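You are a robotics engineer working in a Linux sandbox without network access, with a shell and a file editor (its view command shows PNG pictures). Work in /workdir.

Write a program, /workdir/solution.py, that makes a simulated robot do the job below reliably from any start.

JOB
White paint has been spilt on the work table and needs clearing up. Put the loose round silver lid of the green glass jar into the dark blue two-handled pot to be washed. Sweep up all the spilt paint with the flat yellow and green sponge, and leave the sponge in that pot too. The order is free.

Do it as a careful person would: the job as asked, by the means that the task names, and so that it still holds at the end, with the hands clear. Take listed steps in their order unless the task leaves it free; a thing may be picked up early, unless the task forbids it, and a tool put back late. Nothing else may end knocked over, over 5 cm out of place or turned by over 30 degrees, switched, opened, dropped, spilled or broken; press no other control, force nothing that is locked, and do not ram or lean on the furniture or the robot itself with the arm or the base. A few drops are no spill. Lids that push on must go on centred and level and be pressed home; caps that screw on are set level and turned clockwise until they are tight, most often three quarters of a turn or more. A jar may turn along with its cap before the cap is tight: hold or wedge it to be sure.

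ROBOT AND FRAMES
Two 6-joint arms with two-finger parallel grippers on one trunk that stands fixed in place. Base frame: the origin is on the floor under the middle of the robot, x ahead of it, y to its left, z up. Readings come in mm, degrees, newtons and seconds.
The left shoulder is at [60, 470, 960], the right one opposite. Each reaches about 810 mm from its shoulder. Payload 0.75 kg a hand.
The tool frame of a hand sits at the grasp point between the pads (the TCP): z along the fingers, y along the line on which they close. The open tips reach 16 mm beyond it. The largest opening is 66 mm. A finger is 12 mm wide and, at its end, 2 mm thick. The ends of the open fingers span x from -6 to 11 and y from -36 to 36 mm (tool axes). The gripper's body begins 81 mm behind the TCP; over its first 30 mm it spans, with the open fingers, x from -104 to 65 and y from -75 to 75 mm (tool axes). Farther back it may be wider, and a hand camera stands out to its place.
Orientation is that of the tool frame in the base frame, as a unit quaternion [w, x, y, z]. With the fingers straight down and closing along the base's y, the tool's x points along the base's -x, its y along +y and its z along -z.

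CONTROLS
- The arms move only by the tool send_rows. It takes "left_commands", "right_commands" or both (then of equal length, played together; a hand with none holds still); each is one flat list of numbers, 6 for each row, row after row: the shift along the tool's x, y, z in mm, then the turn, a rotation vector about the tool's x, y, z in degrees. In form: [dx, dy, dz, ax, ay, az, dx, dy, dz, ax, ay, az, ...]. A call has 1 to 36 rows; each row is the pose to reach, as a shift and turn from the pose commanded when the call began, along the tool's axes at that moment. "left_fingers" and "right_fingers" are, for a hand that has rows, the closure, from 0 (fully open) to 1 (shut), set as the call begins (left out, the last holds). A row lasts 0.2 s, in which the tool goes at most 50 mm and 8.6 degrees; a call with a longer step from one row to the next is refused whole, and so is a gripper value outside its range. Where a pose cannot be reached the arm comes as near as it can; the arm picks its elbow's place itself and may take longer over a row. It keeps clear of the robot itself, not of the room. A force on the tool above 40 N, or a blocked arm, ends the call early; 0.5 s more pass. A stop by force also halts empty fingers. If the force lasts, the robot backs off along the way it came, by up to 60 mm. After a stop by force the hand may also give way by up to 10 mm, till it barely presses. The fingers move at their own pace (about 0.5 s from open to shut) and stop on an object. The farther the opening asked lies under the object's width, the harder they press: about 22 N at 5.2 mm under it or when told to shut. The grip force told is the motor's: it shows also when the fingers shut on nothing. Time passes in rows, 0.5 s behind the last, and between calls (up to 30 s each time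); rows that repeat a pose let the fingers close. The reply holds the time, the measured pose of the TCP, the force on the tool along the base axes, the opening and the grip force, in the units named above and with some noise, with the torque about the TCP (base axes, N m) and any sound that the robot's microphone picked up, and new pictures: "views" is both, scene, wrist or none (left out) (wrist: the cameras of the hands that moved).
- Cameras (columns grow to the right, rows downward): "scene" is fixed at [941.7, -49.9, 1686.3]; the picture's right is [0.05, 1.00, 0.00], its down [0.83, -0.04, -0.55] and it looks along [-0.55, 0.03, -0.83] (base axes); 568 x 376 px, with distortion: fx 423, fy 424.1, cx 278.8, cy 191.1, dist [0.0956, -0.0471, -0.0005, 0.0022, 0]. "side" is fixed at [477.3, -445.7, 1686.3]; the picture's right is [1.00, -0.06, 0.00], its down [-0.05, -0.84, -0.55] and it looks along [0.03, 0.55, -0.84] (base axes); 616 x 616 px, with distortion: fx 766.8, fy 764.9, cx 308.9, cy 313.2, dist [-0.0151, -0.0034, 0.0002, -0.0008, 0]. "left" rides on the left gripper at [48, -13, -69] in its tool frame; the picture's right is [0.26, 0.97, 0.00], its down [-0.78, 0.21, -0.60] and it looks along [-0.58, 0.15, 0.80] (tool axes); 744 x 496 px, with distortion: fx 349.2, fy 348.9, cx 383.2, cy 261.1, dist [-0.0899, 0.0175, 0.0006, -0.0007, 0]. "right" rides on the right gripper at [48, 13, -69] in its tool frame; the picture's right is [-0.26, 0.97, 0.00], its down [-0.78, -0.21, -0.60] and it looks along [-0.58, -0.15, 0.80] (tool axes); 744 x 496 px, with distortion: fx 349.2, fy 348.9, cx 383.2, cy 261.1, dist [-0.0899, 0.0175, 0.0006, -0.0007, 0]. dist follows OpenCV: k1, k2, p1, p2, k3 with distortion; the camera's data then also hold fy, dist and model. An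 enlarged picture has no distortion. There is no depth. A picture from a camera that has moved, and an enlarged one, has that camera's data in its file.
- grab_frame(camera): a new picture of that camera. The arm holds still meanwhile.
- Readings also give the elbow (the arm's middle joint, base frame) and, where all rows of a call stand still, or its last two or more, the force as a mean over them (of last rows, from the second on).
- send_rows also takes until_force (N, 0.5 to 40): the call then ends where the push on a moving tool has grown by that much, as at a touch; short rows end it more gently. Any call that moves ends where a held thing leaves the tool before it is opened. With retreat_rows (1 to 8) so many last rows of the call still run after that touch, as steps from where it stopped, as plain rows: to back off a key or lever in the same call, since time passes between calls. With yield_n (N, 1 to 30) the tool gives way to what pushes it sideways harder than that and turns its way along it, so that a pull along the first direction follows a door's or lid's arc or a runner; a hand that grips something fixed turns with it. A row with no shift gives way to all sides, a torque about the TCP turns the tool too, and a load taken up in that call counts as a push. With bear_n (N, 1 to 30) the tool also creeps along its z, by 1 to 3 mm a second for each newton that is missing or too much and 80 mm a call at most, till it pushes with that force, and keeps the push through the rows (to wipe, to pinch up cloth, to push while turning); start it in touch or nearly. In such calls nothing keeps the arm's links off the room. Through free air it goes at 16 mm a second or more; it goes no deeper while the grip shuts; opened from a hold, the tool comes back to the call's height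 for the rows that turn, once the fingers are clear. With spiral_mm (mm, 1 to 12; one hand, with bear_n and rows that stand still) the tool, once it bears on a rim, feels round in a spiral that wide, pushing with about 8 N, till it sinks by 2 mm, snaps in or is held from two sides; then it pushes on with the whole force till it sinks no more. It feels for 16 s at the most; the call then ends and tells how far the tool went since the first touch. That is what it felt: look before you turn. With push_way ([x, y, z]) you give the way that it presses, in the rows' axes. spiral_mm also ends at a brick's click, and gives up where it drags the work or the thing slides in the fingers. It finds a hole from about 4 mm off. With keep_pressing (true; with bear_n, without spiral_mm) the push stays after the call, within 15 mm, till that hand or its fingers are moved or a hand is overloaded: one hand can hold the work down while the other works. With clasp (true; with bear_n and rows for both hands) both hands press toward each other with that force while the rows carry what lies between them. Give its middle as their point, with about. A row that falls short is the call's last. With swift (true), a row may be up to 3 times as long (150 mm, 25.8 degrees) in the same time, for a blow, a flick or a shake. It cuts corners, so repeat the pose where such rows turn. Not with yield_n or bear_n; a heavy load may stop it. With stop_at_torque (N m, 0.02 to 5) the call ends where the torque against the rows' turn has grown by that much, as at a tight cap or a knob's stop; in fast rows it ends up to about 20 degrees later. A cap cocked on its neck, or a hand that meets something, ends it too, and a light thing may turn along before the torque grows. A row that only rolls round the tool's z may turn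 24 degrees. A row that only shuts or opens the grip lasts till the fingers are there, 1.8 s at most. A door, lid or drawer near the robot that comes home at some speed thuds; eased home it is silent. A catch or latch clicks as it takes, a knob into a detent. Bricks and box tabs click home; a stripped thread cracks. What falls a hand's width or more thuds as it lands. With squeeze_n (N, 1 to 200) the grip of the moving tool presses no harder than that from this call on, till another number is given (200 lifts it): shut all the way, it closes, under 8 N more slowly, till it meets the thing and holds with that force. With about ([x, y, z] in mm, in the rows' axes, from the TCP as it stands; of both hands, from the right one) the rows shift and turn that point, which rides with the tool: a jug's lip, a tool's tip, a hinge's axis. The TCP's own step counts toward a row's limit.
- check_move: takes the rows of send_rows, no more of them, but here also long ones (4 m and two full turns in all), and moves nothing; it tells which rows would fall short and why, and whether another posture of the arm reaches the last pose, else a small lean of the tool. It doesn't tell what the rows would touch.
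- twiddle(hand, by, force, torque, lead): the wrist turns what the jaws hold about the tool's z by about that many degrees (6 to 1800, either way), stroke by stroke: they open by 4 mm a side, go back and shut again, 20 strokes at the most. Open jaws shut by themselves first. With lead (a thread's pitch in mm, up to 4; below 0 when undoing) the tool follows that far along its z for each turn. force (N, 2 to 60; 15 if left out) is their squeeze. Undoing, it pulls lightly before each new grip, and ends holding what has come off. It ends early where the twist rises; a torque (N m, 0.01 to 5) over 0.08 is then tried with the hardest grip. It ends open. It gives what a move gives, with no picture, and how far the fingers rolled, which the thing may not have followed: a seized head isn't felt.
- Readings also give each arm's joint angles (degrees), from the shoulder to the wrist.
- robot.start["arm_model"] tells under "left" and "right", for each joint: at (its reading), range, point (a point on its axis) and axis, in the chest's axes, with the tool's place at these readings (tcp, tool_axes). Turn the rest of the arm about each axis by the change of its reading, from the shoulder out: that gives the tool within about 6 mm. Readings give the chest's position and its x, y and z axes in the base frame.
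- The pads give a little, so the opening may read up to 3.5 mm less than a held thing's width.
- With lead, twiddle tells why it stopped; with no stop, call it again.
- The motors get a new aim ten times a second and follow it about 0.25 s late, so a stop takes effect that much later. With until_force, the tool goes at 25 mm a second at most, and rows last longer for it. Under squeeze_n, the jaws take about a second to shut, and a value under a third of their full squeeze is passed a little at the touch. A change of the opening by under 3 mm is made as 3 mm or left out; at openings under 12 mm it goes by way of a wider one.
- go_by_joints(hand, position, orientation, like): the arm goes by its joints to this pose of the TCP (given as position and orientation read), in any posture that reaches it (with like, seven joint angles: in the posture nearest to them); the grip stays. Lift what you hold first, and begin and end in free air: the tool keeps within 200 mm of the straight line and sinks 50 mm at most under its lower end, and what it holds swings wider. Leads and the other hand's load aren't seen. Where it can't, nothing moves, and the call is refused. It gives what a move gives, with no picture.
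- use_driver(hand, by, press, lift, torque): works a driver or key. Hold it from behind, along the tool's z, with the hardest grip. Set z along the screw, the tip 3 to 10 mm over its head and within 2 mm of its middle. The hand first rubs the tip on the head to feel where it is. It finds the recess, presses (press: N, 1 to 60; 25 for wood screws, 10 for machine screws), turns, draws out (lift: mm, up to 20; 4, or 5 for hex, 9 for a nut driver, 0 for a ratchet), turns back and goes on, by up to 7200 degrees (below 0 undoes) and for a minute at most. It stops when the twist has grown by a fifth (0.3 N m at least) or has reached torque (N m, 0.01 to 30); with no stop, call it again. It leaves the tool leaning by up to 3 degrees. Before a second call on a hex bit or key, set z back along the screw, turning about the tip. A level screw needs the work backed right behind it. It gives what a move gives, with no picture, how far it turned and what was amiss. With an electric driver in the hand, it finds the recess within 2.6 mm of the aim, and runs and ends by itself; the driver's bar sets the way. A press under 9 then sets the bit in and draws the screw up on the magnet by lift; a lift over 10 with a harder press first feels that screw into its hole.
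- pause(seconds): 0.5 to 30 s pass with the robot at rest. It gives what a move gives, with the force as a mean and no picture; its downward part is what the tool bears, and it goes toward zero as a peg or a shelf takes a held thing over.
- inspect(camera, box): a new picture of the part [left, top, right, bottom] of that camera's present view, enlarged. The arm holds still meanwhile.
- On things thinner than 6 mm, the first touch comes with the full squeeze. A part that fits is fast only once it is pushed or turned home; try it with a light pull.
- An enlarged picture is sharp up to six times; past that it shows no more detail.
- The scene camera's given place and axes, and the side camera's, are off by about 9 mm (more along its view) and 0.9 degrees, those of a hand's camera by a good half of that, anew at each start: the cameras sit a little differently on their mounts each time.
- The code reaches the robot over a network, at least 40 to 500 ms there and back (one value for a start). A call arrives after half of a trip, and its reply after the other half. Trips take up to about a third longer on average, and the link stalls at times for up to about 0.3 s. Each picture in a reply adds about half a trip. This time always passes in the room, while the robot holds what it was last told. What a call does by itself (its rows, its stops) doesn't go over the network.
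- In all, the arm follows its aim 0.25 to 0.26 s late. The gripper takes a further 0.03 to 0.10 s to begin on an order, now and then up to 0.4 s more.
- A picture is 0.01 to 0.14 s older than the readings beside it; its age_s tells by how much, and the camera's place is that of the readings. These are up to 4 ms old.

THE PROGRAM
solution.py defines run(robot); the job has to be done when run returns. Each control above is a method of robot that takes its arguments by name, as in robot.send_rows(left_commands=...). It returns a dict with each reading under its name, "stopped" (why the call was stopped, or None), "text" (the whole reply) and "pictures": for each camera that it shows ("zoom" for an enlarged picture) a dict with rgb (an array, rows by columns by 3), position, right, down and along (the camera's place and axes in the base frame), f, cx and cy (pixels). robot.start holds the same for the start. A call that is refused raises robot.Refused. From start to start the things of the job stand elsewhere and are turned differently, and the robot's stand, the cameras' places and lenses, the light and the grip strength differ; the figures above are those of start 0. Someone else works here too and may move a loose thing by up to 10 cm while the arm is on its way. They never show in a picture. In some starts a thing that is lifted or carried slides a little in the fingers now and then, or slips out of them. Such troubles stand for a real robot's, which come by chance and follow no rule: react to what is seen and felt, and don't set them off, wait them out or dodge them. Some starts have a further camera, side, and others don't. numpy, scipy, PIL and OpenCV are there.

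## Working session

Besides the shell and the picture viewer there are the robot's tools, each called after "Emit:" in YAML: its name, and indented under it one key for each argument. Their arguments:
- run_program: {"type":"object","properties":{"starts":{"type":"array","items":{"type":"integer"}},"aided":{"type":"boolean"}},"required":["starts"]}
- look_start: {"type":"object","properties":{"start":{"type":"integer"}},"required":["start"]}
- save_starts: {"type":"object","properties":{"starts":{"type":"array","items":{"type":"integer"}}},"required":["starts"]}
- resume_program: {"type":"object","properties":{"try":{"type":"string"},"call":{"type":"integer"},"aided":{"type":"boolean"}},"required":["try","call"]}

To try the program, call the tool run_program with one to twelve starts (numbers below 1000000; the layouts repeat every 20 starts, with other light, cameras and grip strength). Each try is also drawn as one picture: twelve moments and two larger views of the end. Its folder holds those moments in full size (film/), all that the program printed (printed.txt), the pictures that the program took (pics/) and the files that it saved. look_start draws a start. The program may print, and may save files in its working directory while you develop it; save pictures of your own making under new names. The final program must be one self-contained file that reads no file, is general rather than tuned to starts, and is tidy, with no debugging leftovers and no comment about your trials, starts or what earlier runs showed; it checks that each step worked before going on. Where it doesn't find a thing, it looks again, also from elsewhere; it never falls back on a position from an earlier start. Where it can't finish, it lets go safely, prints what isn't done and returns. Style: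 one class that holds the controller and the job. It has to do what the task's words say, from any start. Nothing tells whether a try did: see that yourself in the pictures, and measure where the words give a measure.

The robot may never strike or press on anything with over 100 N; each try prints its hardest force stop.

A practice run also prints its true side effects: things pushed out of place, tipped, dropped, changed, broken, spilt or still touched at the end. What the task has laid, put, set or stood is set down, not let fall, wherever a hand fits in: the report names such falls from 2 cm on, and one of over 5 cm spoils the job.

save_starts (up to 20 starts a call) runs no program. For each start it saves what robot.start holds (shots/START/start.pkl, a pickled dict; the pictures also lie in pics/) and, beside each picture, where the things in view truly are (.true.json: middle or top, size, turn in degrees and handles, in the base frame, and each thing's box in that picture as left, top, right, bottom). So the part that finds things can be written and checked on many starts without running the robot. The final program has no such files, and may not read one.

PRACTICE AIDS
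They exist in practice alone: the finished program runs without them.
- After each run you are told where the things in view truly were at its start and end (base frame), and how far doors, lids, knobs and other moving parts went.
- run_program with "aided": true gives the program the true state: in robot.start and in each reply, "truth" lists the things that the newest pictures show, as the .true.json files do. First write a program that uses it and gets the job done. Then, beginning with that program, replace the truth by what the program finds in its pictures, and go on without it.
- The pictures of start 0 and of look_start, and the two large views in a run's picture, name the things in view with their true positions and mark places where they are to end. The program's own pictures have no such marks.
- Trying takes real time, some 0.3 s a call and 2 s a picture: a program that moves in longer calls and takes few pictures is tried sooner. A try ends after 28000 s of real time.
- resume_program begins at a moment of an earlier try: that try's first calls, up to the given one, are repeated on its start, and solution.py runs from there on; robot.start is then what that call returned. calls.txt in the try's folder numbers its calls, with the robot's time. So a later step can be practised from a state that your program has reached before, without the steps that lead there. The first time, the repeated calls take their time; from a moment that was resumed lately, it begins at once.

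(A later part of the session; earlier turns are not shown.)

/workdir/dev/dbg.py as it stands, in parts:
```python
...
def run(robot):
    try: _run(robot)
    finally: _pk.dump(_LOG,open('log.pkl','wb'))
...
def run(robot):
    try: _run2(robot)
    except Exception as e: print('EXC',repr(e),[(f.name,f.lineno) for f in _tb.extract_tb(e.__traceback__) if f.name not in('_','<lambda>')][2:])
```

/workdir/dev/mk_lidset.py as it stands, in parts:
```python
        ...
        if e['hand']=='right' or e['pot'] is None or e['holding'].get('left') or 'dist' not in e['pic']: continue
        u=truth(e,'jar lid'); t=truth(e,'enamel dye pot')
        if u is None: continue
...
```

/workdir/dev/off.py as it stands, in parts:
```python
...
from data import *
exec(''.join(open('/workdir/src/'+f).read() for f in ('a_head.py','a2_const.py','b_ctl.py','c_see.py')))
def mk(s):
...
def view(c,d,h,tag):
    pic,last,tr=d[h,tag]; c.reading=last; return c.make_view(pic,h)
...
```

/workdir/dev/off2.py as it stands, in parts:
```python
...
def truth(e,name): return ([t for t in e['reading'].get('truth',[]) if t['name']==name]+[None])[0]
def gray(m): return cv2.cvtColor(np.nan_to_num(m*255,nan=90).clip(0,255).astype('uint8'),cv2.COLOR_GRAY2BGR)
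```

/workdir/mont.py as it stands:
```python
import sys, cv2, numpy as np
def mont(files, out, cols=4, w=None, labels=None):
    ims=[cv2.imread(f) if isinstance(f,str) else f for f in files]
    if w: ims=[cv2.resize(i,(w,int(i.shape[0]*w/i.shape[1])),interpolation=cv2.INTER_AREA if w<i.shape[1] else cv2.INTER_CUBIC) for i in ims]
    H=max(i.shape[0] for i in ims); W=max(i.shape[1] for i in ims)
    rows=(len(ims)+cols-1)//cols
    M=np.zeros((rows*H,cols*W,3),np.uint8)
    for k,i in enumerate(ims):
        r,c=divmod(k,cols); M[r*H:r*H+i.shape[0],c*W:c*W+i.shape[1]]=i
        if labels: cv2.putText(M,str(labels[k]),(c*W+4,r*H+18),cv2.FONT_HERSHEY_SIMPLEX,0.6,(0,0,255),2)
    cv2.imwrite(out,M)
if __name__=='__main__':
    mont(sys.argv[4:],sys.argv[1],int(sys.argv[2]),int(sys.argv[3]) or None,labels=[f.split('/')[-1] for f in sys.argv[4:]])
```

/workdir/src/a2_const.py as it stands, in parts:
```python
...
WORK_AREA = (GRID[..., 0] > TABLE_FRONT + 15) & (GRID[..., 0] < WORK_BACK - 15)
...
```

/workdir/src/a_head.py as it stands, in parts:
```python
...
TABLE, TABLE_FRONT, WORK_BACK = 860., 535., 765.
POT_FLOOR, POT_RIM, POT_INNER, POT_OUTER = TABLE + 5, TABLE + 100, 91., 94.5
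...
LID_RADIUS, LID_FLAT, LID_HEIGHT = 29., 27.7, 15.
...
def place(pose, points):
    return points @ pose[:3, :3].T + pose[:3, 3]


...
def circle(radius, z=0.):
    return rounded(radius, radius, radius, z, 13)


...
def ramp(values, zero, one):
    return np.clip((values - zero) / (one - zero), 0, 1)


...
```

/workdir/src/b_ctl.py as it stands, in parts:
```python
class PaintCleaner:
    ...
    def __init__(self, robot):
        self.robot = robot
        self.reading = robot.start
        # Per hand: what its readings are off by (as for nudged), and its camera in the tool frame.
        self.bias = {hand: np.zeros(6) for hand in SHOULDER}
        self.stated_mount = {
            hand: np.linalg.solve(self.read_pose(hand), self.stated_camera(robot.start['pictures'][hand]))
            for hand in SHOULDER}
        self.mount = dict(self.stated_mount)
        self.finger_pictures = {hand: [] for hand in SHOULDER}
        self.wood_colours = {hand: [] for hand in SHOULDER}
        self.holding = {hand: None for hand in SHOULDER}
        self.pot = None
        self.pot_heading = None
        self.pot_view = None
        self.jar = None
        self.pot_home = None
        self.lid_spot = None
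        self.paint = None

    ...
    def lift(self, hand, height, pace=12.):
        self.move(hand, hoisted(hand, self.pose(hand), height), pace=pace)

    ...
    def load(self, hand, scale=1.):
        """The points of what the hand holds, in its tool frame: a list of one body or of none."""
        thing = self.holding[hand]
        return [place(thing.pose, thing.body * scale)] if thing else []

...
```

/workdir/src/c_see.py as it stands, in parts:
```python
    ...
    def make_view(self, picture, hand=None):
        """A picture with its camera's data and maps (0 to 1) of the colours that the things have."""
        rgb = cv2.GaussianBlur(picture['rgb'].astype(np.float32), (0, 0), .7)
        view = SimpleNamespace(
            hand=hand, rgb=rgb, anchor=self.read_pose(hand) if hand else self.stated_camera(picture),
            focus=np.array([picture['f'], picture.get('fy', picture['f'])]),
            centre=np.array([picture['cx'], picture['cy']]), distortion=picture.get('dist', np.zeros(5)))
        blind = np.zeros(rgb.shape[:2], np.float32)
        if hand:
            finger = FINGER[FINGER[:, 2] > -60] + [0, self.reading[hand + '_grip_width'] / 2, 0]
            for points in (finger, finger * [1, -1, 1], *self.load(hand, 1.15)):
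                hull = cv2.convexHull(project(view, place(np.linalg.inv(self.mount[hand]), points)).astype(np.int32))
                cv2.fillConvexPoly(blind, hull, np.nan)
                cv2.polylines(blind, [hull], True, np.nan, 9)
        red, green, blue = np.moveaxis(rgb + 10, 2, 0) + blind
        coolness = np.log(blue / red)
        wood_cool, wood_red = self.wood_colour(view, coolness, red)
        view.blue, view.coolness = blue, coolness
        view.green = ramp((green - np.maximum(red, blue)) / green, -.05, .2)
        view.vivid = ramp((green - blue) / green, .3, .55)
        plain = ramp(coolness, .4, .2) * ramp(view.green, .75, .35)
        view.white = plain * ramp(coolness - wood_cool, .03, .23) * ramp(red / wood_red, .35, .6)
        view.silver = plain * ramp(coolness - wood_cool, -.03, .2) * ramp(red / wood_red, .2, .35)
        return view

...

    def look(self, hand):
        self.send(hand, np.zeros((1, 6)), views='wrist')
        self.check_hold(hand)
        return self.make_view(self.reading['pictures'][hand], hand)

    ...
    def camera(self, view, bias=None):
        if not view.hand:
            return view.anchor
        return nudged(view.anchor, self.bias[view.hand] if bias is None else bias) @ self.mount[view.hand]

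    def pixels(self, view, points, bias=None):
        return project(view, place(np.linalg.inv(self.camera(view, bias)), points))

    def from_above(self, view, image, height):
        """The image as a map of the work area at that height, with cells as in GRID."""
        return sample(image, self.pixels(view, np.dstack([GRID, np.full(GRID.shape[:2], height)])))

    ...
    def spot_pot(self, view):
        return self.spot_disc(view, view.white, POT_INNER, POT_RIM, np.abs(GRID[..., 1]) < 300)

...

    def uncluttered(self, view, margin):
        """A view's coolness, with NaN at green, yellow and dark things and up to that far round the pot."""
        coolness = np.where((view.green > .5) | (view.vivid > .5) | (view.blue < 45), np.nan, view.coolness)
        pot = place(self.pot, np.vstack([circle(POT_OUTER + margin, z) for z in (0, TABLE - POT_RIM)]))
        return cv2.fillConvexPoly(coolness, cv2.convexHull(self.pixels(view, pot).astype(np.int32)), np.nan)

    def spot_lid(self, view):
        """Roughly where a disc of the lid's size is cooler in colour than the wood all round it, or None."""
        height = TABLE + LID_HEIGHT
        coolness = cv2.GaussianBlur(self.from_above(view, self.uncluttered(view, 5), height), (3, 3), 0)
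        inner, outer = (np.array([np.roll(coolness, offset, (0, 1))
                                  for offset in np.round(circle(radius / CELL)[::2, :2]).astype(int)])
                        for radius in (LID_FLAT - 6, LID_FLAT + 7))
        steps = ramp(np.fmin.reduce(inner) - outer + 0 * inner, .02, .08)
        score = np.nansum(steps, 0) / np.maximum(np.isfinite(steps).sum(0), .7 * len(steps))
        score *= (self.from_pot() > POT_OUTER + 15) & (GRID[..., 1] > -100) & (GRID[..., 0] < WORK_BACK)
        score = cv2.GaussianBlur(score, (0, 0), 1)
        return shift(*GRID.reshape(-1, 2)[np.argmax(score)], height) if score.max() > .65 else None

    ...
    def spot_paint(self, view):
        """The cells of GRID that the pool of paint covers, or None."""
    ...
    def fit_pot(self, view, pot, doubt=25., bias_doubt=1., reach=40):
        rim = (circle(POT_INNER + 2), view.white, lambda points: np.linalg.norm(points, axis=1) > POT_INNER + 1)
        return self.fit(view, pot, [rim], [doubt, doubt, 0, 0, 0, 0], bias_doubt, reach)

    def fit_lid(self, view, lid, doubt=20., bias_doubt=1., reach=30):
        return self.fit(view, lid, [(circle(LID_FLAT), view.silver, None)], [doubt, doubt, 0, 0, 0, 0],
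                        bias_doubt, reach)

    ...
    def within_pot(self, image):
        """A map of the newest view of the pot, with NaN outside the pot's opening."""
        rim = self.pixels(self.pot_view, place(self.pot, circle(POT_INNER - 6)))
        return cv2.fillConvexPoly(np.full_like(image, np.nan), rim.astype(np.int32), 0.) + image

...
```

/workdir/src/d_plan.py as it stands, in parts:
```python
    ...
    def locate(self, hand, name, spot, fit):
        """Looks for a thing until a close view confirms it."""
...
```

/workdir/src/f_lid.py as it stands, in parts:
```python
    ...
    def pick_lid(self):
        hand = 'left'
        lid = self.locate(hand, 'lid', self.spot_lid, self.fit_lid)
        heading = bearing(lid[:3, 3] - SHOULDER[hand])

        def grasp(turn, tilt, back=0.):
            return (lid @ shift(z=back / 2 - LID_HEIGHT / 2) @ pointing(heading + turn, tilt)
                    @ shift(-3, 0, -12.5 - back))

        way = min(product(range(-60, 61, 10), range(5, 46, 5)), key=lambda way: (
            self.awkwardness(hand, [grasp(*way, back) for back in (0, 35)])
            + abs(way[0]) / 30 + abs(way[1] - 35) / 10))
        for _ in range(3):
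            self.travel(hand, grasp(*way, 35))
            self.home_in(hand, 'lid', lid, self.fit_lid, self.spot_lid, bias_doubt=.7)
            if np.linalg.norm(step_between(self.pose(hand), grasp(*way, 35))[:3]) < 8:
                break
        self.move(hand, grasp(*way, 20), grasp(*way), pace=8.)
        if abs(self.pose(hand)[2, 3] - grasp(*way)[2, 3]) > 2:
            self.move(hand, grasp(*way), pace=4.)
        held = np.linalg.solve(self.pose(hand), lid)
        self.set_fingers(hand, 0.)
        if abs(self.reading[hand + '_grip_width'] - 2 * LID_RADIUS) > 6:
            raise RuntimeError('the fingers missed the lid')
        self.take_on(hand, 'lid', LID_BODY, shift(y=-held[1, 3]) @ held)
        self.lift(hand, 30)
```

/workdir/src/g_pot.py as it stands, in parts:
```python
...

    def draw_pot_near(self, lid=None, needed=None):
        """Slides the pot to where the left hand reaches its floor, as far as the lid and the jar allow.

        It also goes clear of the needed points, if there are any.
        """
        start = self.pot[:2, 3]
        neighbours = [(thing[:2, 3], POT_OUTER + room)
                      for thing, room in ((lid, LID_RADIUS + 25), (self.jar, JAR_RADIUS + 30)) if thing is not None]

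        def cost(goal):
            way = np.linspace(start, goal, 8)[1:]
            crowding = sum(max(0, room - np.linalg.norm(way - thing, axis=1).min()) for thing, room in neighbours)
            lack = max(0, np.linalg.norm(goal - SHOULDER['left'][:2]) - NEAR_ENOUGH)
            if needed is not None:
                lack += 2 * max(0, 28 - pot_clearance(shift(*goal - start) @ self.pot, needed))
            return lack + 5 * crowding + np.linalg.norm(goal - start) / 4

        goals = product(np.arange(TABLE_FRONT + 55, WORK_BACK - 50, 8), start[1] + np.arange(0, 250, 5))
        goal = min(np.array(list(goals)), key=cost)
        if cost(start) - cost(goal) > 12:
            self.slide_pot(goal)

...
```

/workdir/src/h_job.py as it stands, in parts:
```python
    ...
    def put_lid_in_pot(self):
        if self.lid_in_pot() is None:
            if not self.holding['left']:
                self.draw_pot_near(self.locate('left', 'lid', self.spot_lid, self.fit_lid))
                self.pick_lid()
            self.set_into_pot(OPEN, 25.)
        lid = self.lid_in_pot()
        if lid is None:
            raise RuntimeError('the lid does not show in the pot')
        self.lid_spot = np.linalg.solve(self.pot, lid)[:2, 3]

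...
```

View /workdir/runs/023_start40/film.png

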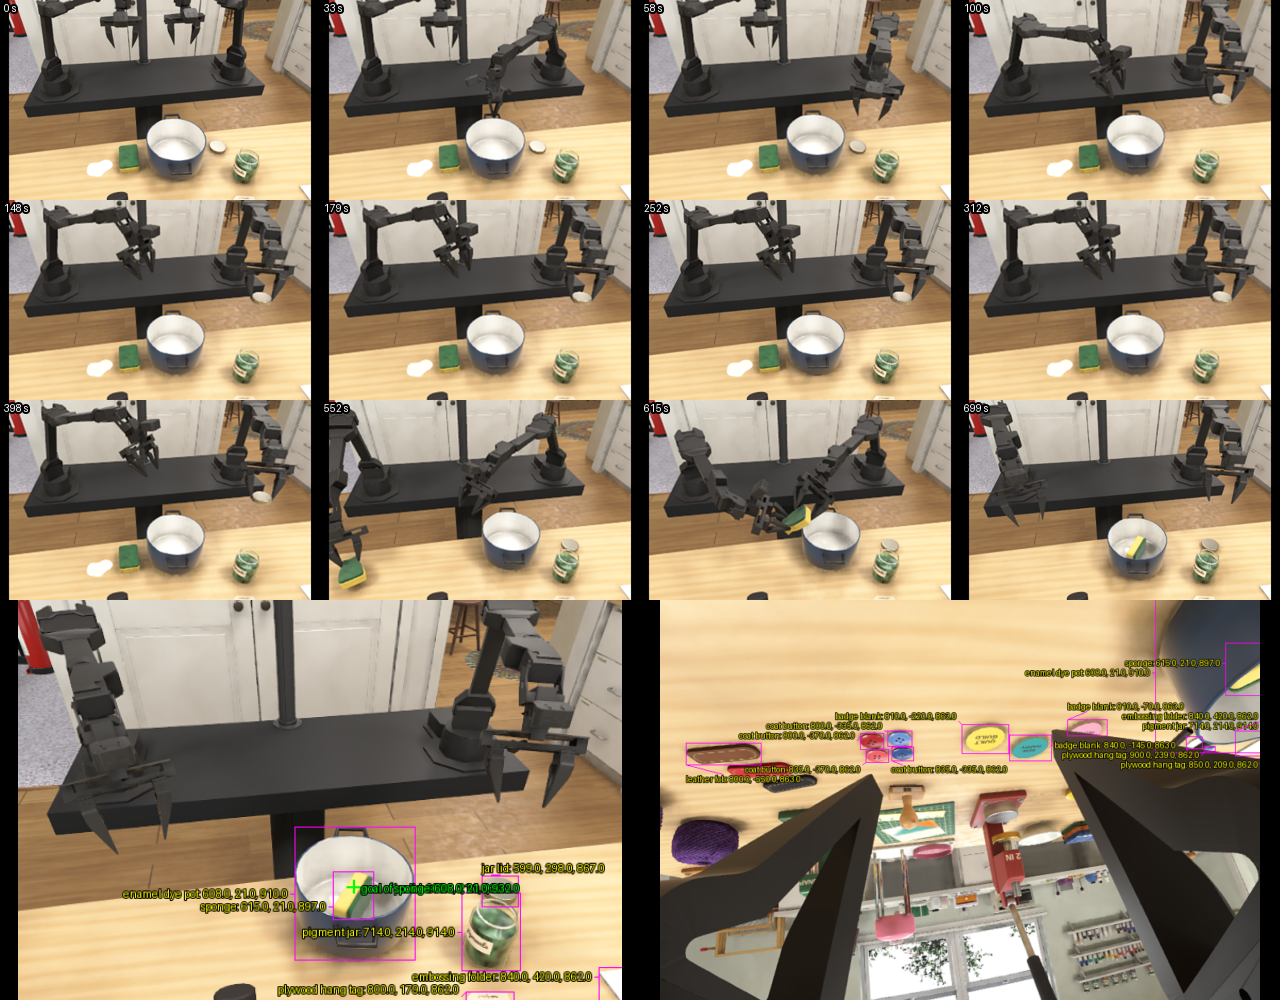

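```bash
cd /workdir && cat > /tmp/t1.py <<'E'
from dev.off2 import *
l=load('023_start40')
ims=[]
for k in (9,10):
    c,v=at(l[k]); print(k,l[k]['hand'],c.wood_colours['right'])
    p=c.pixels(v,np.array([[590,30,900.],[560,-120,860.],[700,-100,860]])).astype(int)
    for x,y in p:
        if 0<=x<744 and 0<=y<496: print('  ',x,y,v.rgb[y,x],'cool %.2f'%v.coolness[y,x],'white %.2f'%v.white[y,x])
    cv2.imwrite('/tmp/s%d.png'%k,gray(v.white)); ims+=['runs/023_start40/v%02d.jpg'%k,'/tmp/s%d.png'%k]
import subprocess; subprocess.run(['python3','mont.py','view/a.png','2','620']+ims)
E
PYTHONPATH=/workdir python3 /tmp/t1.py
```

```text
Traceback (most recent call last):
  File "/tmp/t1.py", line 1, in <module>
    from dev.off2 import *
  File "/workdir/dev/off2.py", line 2, in <module>
    exec(''.join(open(f).read() for f in ['/workdir/src/a_head.py','/workdir/src/a2_const.py']+sorted(glob.glob('/workdir/src/[b-y]_*.py'))))
    ~~~~^^^^^^^^^^^^^^^^^^^^^^^^^^^^^^^^^^^^^^^^^^^^^^^^^^^^^^^^^^^^^^^^^^^^^^^^^^^^^^^^^^^^^^^^^^^^^^^^^^^^^^^^^^^^^^^^^^^^^^^^^^^^^^^^^^^^^
  File "<string>", line 10, in <module>
ModuleNotFoundError: No module named 'cv2'
```

View /workdir/view/a.png

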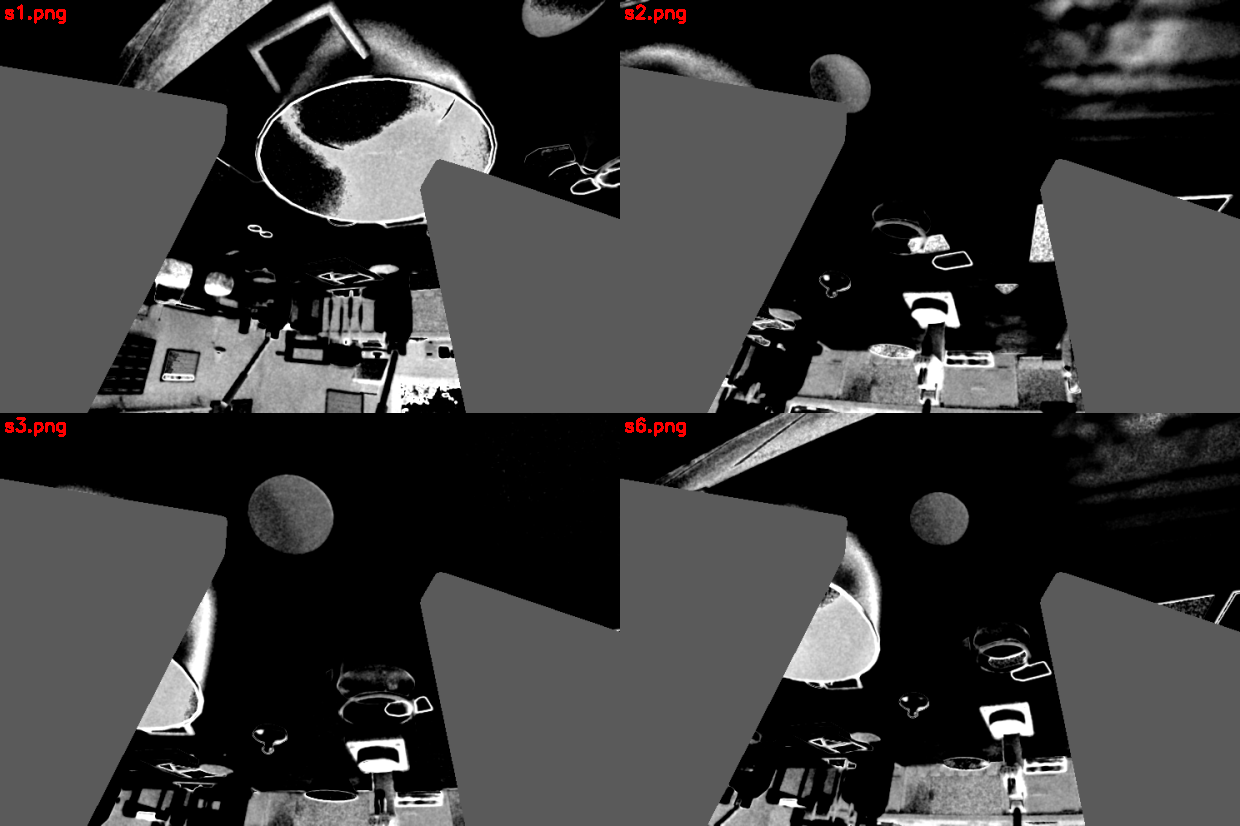

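```bash
cd /workdir && echo $PYTHONPATH; cp /tmp/t1.py dev/tmp1.py && python3 -m dev.tmp1
```

```text
9 right [(np.float32(-0.16557568), np.float32(259.793)), (np.float32(-0.14773062), np.float32(260.21112)), (np.float32(-0.14773062), np.float32(260.21112))]
   313 160 [254.  253.6 241.5] cool -0.05 white 0.35
   112 8 [134.2 105.6  43.4] cool -0.99 white 0.00
   130 157 [254.4 231.1 173.2] cool -0.37 white 0.00
10 right [(np.float32(-0.16557568), np.float32(259.793)), (np.float32(-0.14773062), np.float32(260.21112)), (np.float32(-0.26696476), np.float32(243.93011))]
   332 147 [252.1 243.6 228.7] cool -0.09 white 0.21
   183 21 [141.9 111.9  46.3] cool -0.99 white 0.00
   176 143 [249.4 215.1 156.9] cool -0.44 white 0.00
```

View /workdir/view/a.png

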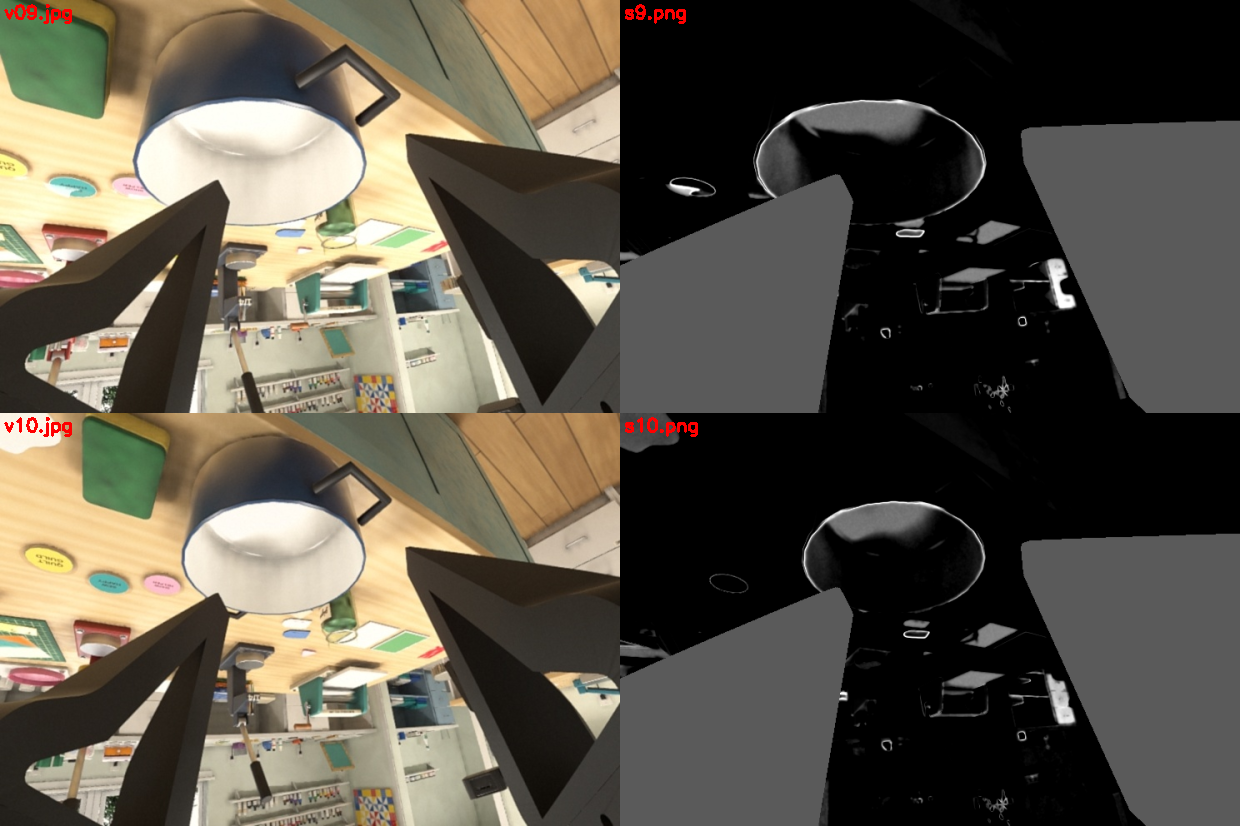

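```bash
cd /workdir && cat > dev/mk_set.py <<'E'
# all hand views (no zooms) of recent runs, per run
from dev.off2 import *
out={}
for r in sorted(glob.glob('runs/01[5-6]*/log.pkl')+glob.glob('runs/02[1-9]*/log.pkl')+glob.glob('runs/03*/log.pkl')):
    r=r.split('/')[1]
    try: l=load(r)
    except Exception as ex: print(r,ex); continue
    s=r.split('start')[1]
    out[s]=(r,[dict(e,k=k) for k,e in enumerate(l) if 'dist' in e['pic']][:45])
pickle.dump(out,open('/tmp/set.pkl','wb')); print(len(out),[v[0] for v in out.values()])
E
python3 -m dev.mk_set; cat > dev/t_wood.py <<'E'
from dev.off2 import *
import warnings; warnings.simplefilter('ignore')
D=pickle.load(open('/tmp/set.pkl','rb')); np.set_printoptions(precision=2)
for s,(r,l) in D.items():
  for h in ('left','right'):
    W=[];P=[];old=None
    for e in l:
        if e['hand']!=h or e['pot'] is None: continue
        c,v=at(e); old=c.wood_colours[h]
        cool=c.from_above(v,c.uncluttered(v,10),TABLE); red=c.from_above(v,v.rgb[...,0]+10,TABLE)
        ok=WORK_AREA&np.isfinite(cool)&(red>90)
        if ok.sum()>300: W.append(np.r_[np.percentile(cool[ok],[25,50]),np.median(red[ok])])
        if e['reading'][h+'_position'][2]>1040 and e['reading'][h+'_position'][0]<520 and not e['holding'][h] and abs(e['reading'][h+'_position'][1])<170:
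            c.pot_view=v; P.append(np.nanpercentile(c.within_pot(v.coolness),30))
    if W:
        W=np.array(W); print(s,h[0],'old %.2f'%(np.median(old,0)[0] if old else np.nan),'p25',np.percentile(W[:,0],[0,50,100]),'p50',np.percentile(W[:,1],[0,50,100]),'red %.0f'%np.median(W[:,2]),'pot %.2f'%np.nanmedian(P+[np.nan]))
E
python3 -m dev.t_wood
```

```text
30 ['016_start20', '022_start21', '015_start22', '015_start27', '015_start30', '022_start33', '016_start34', '021_start23', '021_start24', '021_start25', '021_start26', '022_start28', '022_start29', '022_start31', '022_start32', '022_start35', '022_start36', '022_start38', '023_start40', '023_start41', '023_start42', '023_start43', '023_start44', '023_start45', '023_start46', '023_start47', '023_start50', '023_start54', '023_start57', '023_start59']
20 l old -0.21 p25 [-0.23 -0.23 -0.23] p50 [-0.21 -0.2  -0.2 ] red 241 pot 0.11
20 r old -0.34 p25 [-0.39 -0.35 -0.34] p50 [-0.36 -0.33 -0.3 ] red 238 pot nan
21 l old -0.37 p25 [-0.43 -0.4  -0.38] p50 [-0.4  -0.38 -0.34] red 238 pot -0.08
21 r old -0.38 p25 [-0.44 -0.4  -0.39] p50 [-0.41 -0.37 -0.35] red 237 pot nan
22 l old -0.44 p25 [-0.44 -0.43 -0.42] p50 [-0.42 -0.39 -0.39] red 256 pot -0.07
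22 r old -0.40 p25 [-0.42 -0.4  -0.37] p50 [-0.4  -0.36 -0.33] red 231 pot nan
27 l old -0.41 p25 [-0.43 -0.42 -0.4 ] p50 [-0.4  -0.37 -0.3 ] red 261 pot -0.06
27 r old -0.32 p25 [-0.34 -0.33 -0.33] p50 [-0.3 -0.3 -0.3] red 244 pot nan
30 l old -0.32 p25 [-0.35 -0.34 -0.33] p50 [-0.31 -0.31 -0.31] red 235 pot 0.02
30 r old -0.35 p25 [-0.37 -0.36 -0.35] p50 [-0.34 -0.32 -0.31] red 241 pot nan
33 l old -0.34 p25 [-0.38 -0.35 -0.32] p50 [-0.34 -0.32 -0.28] red 246 pot -0.03
33 r old -0.36 p25 [-0.42 -0.41 -0.38] p50 [-0.4  -0.38 -0.34] red 219 pot nan
34 l old -0.43 p25 [-0.45 -0.45 -0.45] p50 [-0.43 -0.43 -0.43] red 216 pot -0.08
34 r old -0.47 p25 [-0.5  -0.48 -0.47] p50 [-0.47 -0.46 -0.43] red 243 pot nan
23 l old -0.37 p25 [-0.42 -0.41 -0.38] p50 [-0.39 -0.38 -0.36] red 226 pot -0.06
23 r old -0.22 p25 [-0.27 -0.24 -0.23] p50 [-0.25 -0.2   0.1 ] red 204 pot nan
24 l old -0.36 p25 [-0.45 -0.4  -0.32] p50 [-0.4  -0.36 -0.28] red 259 pot -0.12
24 r old -0.42 p25 [-0.36 -0.35 -0.22] p50 [-0.33 -0.31 -0.18] red 249 pot nan
25 l old -0.32 p25 [-0.37 -0.36 -0.35] p50 [-0.35 -0.34 -0.32] red 234 pot -0.02
25 r old -0.38 p25 [-0.42 -0.39 -0.38] p50 [-0.4  -0.36 -0.35] red 254 pot nan
26 l old -0.40 p25 [-0.44 -0.42 -0.4 ] p50 [-0.41 -0.4  -0.36] red 252 pot -0.08
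26 r old -0.45 p25 [-0.49 -0.48 -0.47] p50 [-0.46 -0.46 -0.44] red 224 pot nan
28 l old -0.30 p25 [-0.36 -0.34 -0.32] p50 [-0.33 -0.32 -0.28] red 245 pot -0.00
28 r old -0.37 p25 [-0.42 -0.4  -0.39] p50 [-0.39 -0.37 -0.36] red 210 pot nan
29 l old -0.38 p25 [-0.41 -0.39 -0.36] p50 [-0.39 -0.37 -0.33] red 245 pot -0.04
29 r old -0.41 p25 [-0.48 -0.45 -0.41] p50 [-0.45 -0.42 -0.33] red 250 pot nan
31 l old -0.37 p25 [-0.41 -0.37 -0.27] p50 [-0.37 -0.34 -0.23] red 263 pot -0.07
31 r old -0.42 p25 [-0.46 -0.45 -0.37] p50 [-0.43 -0.41 -0.33] red 255 pot nan
32 l old -0.36 p25 [-0.4  -0.38 -0.37] p50 [-0.38 -0.36 -0.33] red 244 pot -0.06
32 r old -0.60 p25 [-0.52 -0.48 -0.35] p50 [-0.49 -0.4  -0.12] red 264 pot nan
35 l old -0.28 p25 [-0.32 -0.3  -0.28] p50 [-0.29 -0.27 -0.26] red 224 pot 0.04
35 r old -0.45 p25 [-0.5  -0.47 -0.46] p50 [-0.45 -0.44 -0.44] red 220 pot nan
36 l old -0.32 p25 [-0.35 -0.32 -0.29] p50 [-0.32 -0.29 -0.23] red 259 pot 0.00
36 r old -0.24 p25 [-0.33 -0.3  -0.27] p50 [-0.3  -0.26 -0.21] red 206 pot nan
38 l old -0.38 p25 [-0.41 -0.35 -0.24] p50 [-0.37 -0.31 -0.21] red 264 pot -0.07
38 r old -0.42 p25 [-0.43 -0.39 -0.32] p50 [-0.38 -0.37 -0.28] red 228 pot nan
40 l old -0.29 p25 [-0.47 -0.43 -0.36] p50 [-0.43 -0.36 -0.31] red 252 pot -0.11
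40 r old -0.17 p25 [-0.48 -0.48 -0.37] p50 [-0.45 -0.43 -0.31] red 262 pot -0.15
41 l old -0.37 p25 [-0.4  -0.39 -0.36] p50 [-0.37 -0.37 -0.32] red 252 pot -0.05
41 r old -0.37 p25 [-0.4  -0.37 -0.33] p50 [-0.37 -0.34 -0.31] red 236 pot nan
42 l old -0.22 p25 [-0.3  -0.24 -0.23] p50 [-0.25 -0.22 -0.2 ] red 204 pot 0.05
42 r old -0.44 p25 [-0.45 -0.42 -0.35] p50 [-0.41 -0.39 -0.31] red 235 pot nan
43 l old -0.35 p25 [-0.39 -0.37 -0.36] p50 [-0.36 -0.35 -0.33] red 244 pot -0.03
43 r old -0.35 p25 [-0.38 -0.37 -0.35] p50 [-0.36 -0.34 -0.23] red 211 pot nan
44 l old -0.34 p25 [-0.37 -0.36 -0.34] p50 [-0.35 -0.33 -0.31] red 231 pot -0.01
44 r old -0.32 p25 [-0.36 -0.33 -0.29] p50 [-0.33 -0.31 -0.25] red 248 pot nan
45 l old -0.33 p25 [-0.39 -0.36 -0.34] p50 [-0.35 -0.33 -0.32] red 233 pot -0.04
45 r old -0.31 p25 [-0.36 -0.35 -0.32] p50 [-0.33 -0.32 -0.29] red 242 pot nan
46 l old -0.32 p25 [-0.36 -0.34 -0.32] p50 [-0.33 -0.32 -0.29] red 206 pot 0.00
46 r old -0.24 p25 [-0.28 -0.26 -0.25] p50 [-0.25 -0.24 -0.22] red 166 pot nan
47 l old -0.35 p25 [-0.38 -0.35 -0.3 ] p50 [-0.35 -0.33 -0.26] red 257 pot -0.03
47 r old -0.36 p25 [-0.4  -0.39 -0.37] p50 [-0.37 -0.36 -0.35] red 206 pot nan
50 l old -0.33 p25 [-0.37 -0.34 -0.32] p50 [-0.34 -0.32 -0.29] red 256 pot -0.02
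50 r old -0.23 p25 [-0.32 -0.3  -0.15] p50 [-0.29 -0.25 -0.08] red 243 pot 0.05
54 l old -0.31 p25 [-0.35 -0.33 -0.31] p50 [-0.32 -0.31 -0.27] red 246 pot 0.01
54 r old -0.34 p25 [-0.37 -0.35 -0.32] p50 [-0.34 -0.32 -0.26] red 259 pot nan
57 l old -0.34 p25 [-0.38 -0.35 -0.27] p50 [-0.36 -0.33 -0.24] red 252 pot -0.02
57 r old -0.36 p25 [-0.36 -0.35 -0.32] p50 [-0.33 -0.32 -0.29] red 232 pot nan
59 l old -0.26 p25 [-0.32 -0.28 -0.27] p50 [-0.28 -0.26 -0.25] red 240 pot 0.03
59 r old -0.45 p25 [-0.45 -0.41 -0.34] p50 [-0.4  -0.38 -0.3 ] red 247 pot nan
```

```bash
cd /workdir && python3 - <<'E'
from dev.ed import *
cut('c_see.py',"        red, green, blue = np.moveaxis","    def look(self",'''        red, green, view.blue = np.moveaxis(rgb + 10, 2, 0) + blind
        view.coolness = np.log(view.blue / red)
        view.green = ramp((green - np.maximum(red, view.blue)) / green, -.05, .2)
        view.vivid = ramp((green - view.blue) / green, .3, .55)
        wood_cool, wood_red = self.wood_colour(view, red)
        plain = ramp(view.coolness, .4, .2) * ramp(view.green, .75, .35)
        view.white = plain * ramp(view.coolness - wood_cool, .06, .26) * ramp(red / wood_red, .35, .6)
        view.silver = plain * ramp(view.coolness - wood_cool, 0, .23) * ramp(red / wood_red, .2, .35)
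        return view

    def uncluttered(self, view, margin):
        """A view's coolness, with NaN at green, yellow and dark things and up to that far round the pot."""
        coolness = np.where((view.green > .5) | (view.vivid > .5) | (view.blue < 45), np.nan, view.coolness)
        if self.pot is not None:
            pot = place(self.pot, np.vstack([circle(POT_OUTER + margin, z) for z in (0, TABLE - POT_RIM)]))
            cv2.fillConvexPoly(coolness, cv2.convexHull(self.pixels(view, pot).astype(np.int32)), np.nan)
        return coolness

    def wood_colour(self, view, red):
        """The table's coolness and red as a camera sees them; for a hand's, over all its pictures so far."""
        colours = self.wood_colours.get(view.hand, [])
        cool, red = (self.from_above(view, image, TABLE) for image in (self.uncluttered(view, 10), red))
        wooden = WORK_AREA & np.isfinite(cool) & (red > 90)
        if wooden.sum() > 300:
            colours.append((np.percentile(cool[wooden], 25), np.median(red[wooden])))
        return np.median(colours or [(-.38, 235.)], 0)

''')
s=open('src/c_see.py').read()
i=s.rindex("    def uncluttered"); j=s.index("    def spot_lid"); open('src/c_see.py','w').write(s[:i]+s[j:])
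sub('b_ctl.py',"        self.lid_spot = None\n","        self.lid = None  # while it lies on the table\n        self.lid_spot = None  # once it lies in the pot, in the pot's frame\n")
sub('g_pot.py',"def draw_pot_near(self, lid=None, needed=None):","def draw_pot_near(self, needed=None):")
sub('g_pot.py',"((lid, LID_RADIUS + 25)","((self.lid, LID_RADIUS + 25)")
sub('h_job.py',"                self.draw_pot_near(self.locate('left', 'lid', self.spot_lid, self.fit_lid))\n","                self.lid = self.locate('left', 'lid', self.spot_lid, self.fit_lid)\n                self.draw_pot_near()\n")
sub('f_lid.py',"        lid = self.locate(hand","        self.lid = lid = self.locate(hand")
sub('f_lid.py',"        self.lift(hand, 30)","        self.lid = None\n        self.lift(hand, 30)")
E
cat > dev/t_all.py <<'E'
# replays the logged views in order, with the present wood estimator
from dev.off2 import *
D=pickle.load(open('/tmp/set.pkl','rb')); np.set_printoptions(precision=2)
R={}
def rec(k,val,tag): R.setdefault(k,[]).append((val,tag))
for s,(r,l) in D.items():
    wc={'left':[],'right':[]}
    for e in l:
        e=dict(e); e['more']=dict(e.get('more',{}),wood_colours=wc); c,v=at(e); h=e['hand']; tag=(r,e['k'],h)
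        sc=[0]; ob=c.best_match
        def b(*a,**kw): x=ob(*a,**kw); sc[0]=x[2]; return x
        c.best_match=b
        t=truth(e,'enamel dye pot'); u=truth(e,'jar lid')
        if h is None:
            if e['k']==0: c.spot_pot(v); rec('pot fixed',sc[0],tag)
            continue
        p=e['reading'][h+'_position']
        if t and not e['holding'][h] and p[2]>1040 and p[0]<540 and e['pot'] is not None and e['reading'][h+'_grip_width']>60 and np.linalg.norm(c.pixels(v,np.r_[t['centre'][:2],960.])-[330,190])<110:
            P=c.spot_pot(v); rec('pot spot',sc[0],tag)
            if P is not None: rec('pot fit',c.fit_pot(v,P,bias_doubt=2.)[2],tag)
        if t and 30<e['reading'][h+'_grip_width']<38 and not e['holding'][h] and p[2]>975: rec('pot confirm',c.fit_pot(v,c.pot,doubt=6.,bias_doubt=.5,reach=30)[2],tag)
        if h=='left' and u and not e['holding'][h] and np.linalg.norm(c.camera(v)[:3,3]-u['centre'])<225 and np.hypot(*np.subtract(u['centre'][:2],c.pot[:2,3]))>110 and p[1]>150 and p[2]<1010:
            P=c.spot_lid(v); rec('lid fit',0 if P is None else c.fit_lid(v,P)[2],tag)
        if h=='right' and p[1]<-200 and p[2]>1030 and not e['holding'][h] and 'paint' not in wc:
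            wc['paint']=1; c.spot_paint(v); rec('paint',sc[0],tag)
for k,x in R.items():
    x.sort(key=lambda y:y[0]); print(k,len(x),np.percentile([y[0] for y in x],[0,5,25,50]),[(round(float(y[0]),2),y[1]) for y in x[:4]])
E
python3 -m dev.t_all
```

```text
pot fixed 30 [0.44 0.51 0.64 0.69] [(0.44, ('015_start27', 0, None)), (0.51, ('015_start30', 0, None)), (0.52, ('023_start57', 0, None)), (0.55, ('023_start46', 0, None))]
pot spot 200 [0.59 0.66 0.74 0.83] [(0.59, ('022_start31', 40, 'left')), (0.59, ('023_start45', 40, 'left')), (0.59, ('021_start25', 37, 'left')), (0.6, ('022_start28', 43, 'left'))]
pot fit 200 [0.63 0.73 0.86 0.9 ] [(0.63, ('023_start40', 13, 'right')), (0.64, ('023_start40', 26, 'right')), (0.65, ('023_start40', 23, 'right')), (0.65, ('023_start40', 36, 'right'))]
paint 28 [0.62 0.78 0.8  0.81] [(0.62, ('021_start24', 13, 'right')), (0.78, ('022_start31', 13, 'right')), (0.8, ('023_start44', 21, 'right')), (0.8, ('021_start26', 13, 'right'))]
lid fit 77 [0.97 1.   1.   1.  ] [(0.97, ('021_start26', 8, 'left')), (0.99, ('023_start50', 7, 'left')), (1.0, ('022_start21', 3, 'left')), (1.0, ('022_start21', 7, 'left'))]
pot confirm 67 [0.24 0.71 0.81 0.87] [(0.24, ('022_start29', 4, 'left')), (0.28, ('022_start36', 4, 'left')), (0.37, ('023_start44', 4, 'left')), (0.71, ('022_start36', 9, 'left'))]
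```

```bash
cd /workdir && cat > dev/tmp1.py <<'E'
from dev.off2 import *
l=load('023_start40'); wc={'left':[],'right':[]}
ims=[]
for k,e in enumerate(l[:14]):
    e=dict(e); e['more']=dict(e['more'],wood_colours=wc); c,v=at(e)
    if k in (9,13):
        P,b,q=c.fit_pot(v,c.spot_pot(v),bias_doubt=2.); print(P[:3,3],b,q,c.mount['right'][:3,3]-c.stated_mount['right'][:3,3])
        g=gray(v.white); g2=np.ascontiguousarray(e['pic']['rgb'][...,::-1])
        for im in (g,g2):
            im=cv2.resize(im[80:300,130:470],None,fx=2.6,fy=2.6,interpolation=cv2.INTER_CUBIC)
            for x in c.pixels(v,place(P,circle(POT_INNER+2)),b): cv2.circle(im,tuple(np.round((x+.5-[130,80])*2.6-.5).astype(int).tolist()),1,(0,0,255),-1)
            ims.append('/tmp/s%d.png'%len(ims)); cv2.imwrite(ims[-1],im)
import subprocess; subprocess.run(['python3','mont.py','view/a.png','2','800']+ims)
E
python3 -m dev.tmp1
```

```text
[584.8  18.4 960. ] [ 0.   0.  -3.3 -1.1 -0.4  0. ] 0.7281553398058253 [ 0.1  1.8 -4.7]
[580.5  17.3 960. ] [  0.    0.  -10.4  -0.3  -0.8   0. ] 0.6339285714285714 [-0.   1.9 -4.7]
```

View /workdir/view/a.png

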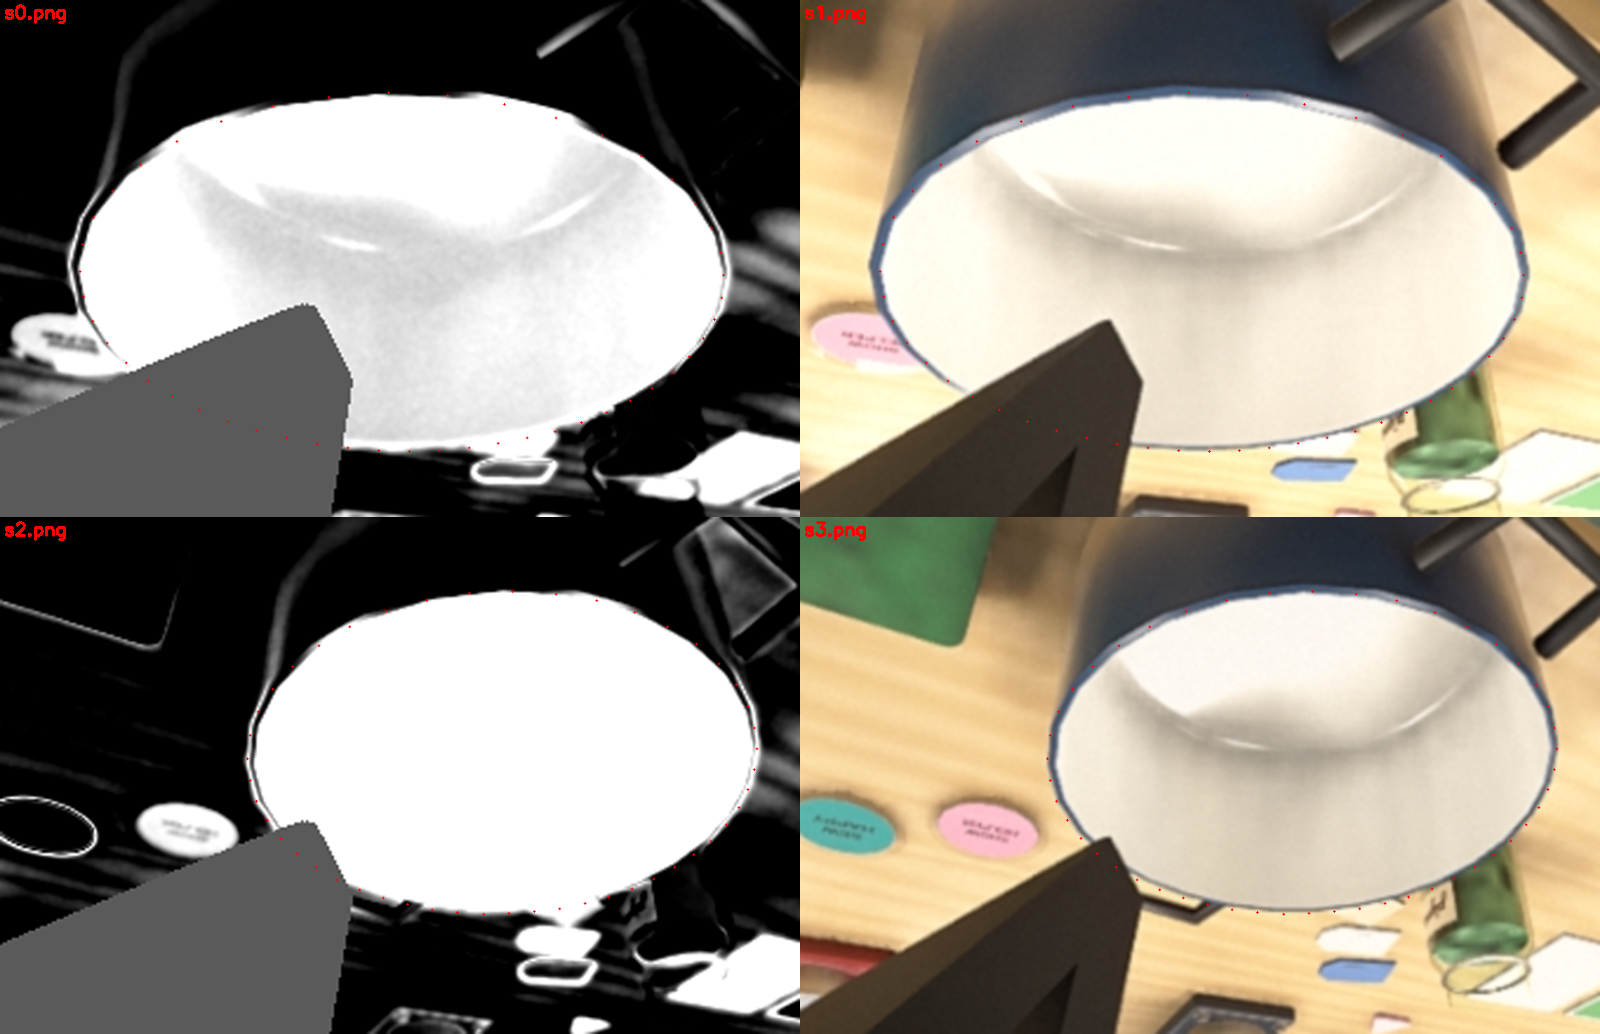

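```bash
cd /workdir && cat > dev/t_rim4.py <<'E'
from dev.off2 import *
D=pickle.load(open('/tmp/set.pkl','rb')); np.set_printoptions(precision=2)
R={}
for s,(r,l) in D.items():
    wc={'left':[],'right':[]}
    for e in l:
        e=dict(e); e['more']=dict(e.get('more',{}),wood_colours=wc); c,v=at(e); h=e['hand']; tag=(r,e['k'],h)
        t=truth(e,'enamel dye pot')
        if h is None or not t or e['pot'] is None: continue
        p=e['reading'][h+'_position']; w=e['reading'][h+'_grip_width']
        far=not e['holding'][h] and p[2]>1040 and p[0]<540 and w>60 and np.linalg.norm(c.pixels(v,np.r_[t['centre'][:2],960.])-[330,190])<110
        near=(30<w<38 and not e['holding'][h] and p[2]>975) or (h=='left' and e['holding'][h] and p[2]>1020 and np.hypot(p[0]-t['centre'][0],p[1]-t['centre'][1])<80)
        if np.linalg.norm(c.pot[:2,3]-t['centre'][:2])>35 or not(far or near): continue
        cool,wr=np.median(wc[h],0); red=v.rgb[...,0]+10+0*v.blue; d=v.coolness-cool; ng=ramp(v.green,.75,.35); g=ramp(d,.06,.26)
        M={'now':v.white,'rel':ramp(d,.75,.55)*ng*g*ramp(red/wr,.35,.6),'rel2':ramp(d,.65,.45)*ng*g*ramp(red/wr,.35,.6),
           'red':ramp(d,.75,.55)*ng*g*ramp(red/wr,.3,.9),'red2':ramp(d,.75,.55)*ng*g*ramp(red/wr,.2,1.1),'red3':ramp(d,.75,.55)*ng*ramp(d,-.1,.2)*ramp(red/wr,.2,1.1)}
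        P0=c.spot_pot(v) if far else c.pot
        for k,m in M.items():
            v.white=m.astype(np.float32)
            P,b,q=c.fit_pot(v,P0,bias_doubt=2.) if far else c.fit_pot(v,P0,doubt=6.,bias_doubt=.5,reach=30)
            R.setdefault(k,[]).append((tag,far,q,*(P[:2,3]-t['centre'][:2]),*b[2:5]))
pickle.dump(R,open('/tmp/R.pkl','wb'))
for k,x in R.items():
    a=np.array([y[1:] for y in x],float); f=a[:,0]>0; key=np.array([y[0][0]+y[0][2] for y in x])
    res=np.vstack([a[f&(key==u),2:]-np.median(a[f&(key==u),2:],0) for u in set(key[f])])
    print(k,'far q',np.percentile(a[f,1],[0,5,25,50]),'near q',np.percentile(a[~f,1],[0,5,25,50]),'mean',a[f,2:].mean(0),'sd',a[f,2:].std(0),'within',res.std(0),'near',a[~f,2:].mean(0))
E
python3 -m dev.t_rim4
```

```text
now far q [0.63 0.73 0.86 0.9 ] near q [0.66 0.69 0.77 0.82] mean [-3.1   2.23 -3.44  0.31  0.16] sd [2.24 3.6  2.31 1.52 1.23] within [1.11 0.64 1.67 0.25 0.38] near [-3.07  0.52 -2.55  0.36  0.54]
rel far q [0.65 0.74 0.87 0.9 ] near q [0.66 0.71 0.77 0.83] mean [-3.06  2.25 -3.28  0.3   0.19] sd [2.16 3.57 2.13 1.52 1.25] within [1.06 0.64 1.54 0.25 0.38] near [-3.12  0.51 -2.57  0.34  0.54]
rel2 far q [0.7  0.77 0.87 0.9 ] near q [0.62 0.7  0.77 0.84] mean [-2.6   2.19 -2.02  0.29  0.4 ] sd [2.05 3.51 1.75 1.5  1.25] within [0.95 0.64 1.09 0.24 0.36] near [-3.04  0.28 -2.34  0.29  0.53]
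red far q [0.76 0.8  0.85 0.88] near q [0.62 0.67 0.76 0.83] mean [-2.46  2.11 -1.36  0.23  0.51] sd [2.1  3.38 1.49 1.47 1.32] within [1.11 0.66 0.75 0.24 0.49] near [-2.96  0.21 -2.23  0.13  0.54]
red2 far q [0.73 0.8  0.85 0.87] near q [0.6  0.66 0.74 0.82] mean [-2.89  2.33 -1.68  0.32  0.58] sd [2.06 3.45 1.64 1.48 1.3 ] within [1.11 0.71 1.05 0.27 0.46] near [-3.22  0.35 -2.5   0.35  0.59]
red3 far q [0.66 0.79 0.83 0.87] near q [0.63 0.7  0.79 0.84] mean [-2.92  1.62 -1.01 -0.07  0.8 ] sd [2.22 3.27 1.8  1.44 1.67] within [1.38 0.59 0.83 0.23 0.73] near [-2.86  0.04 -2.16 -0.17  0.33]
```

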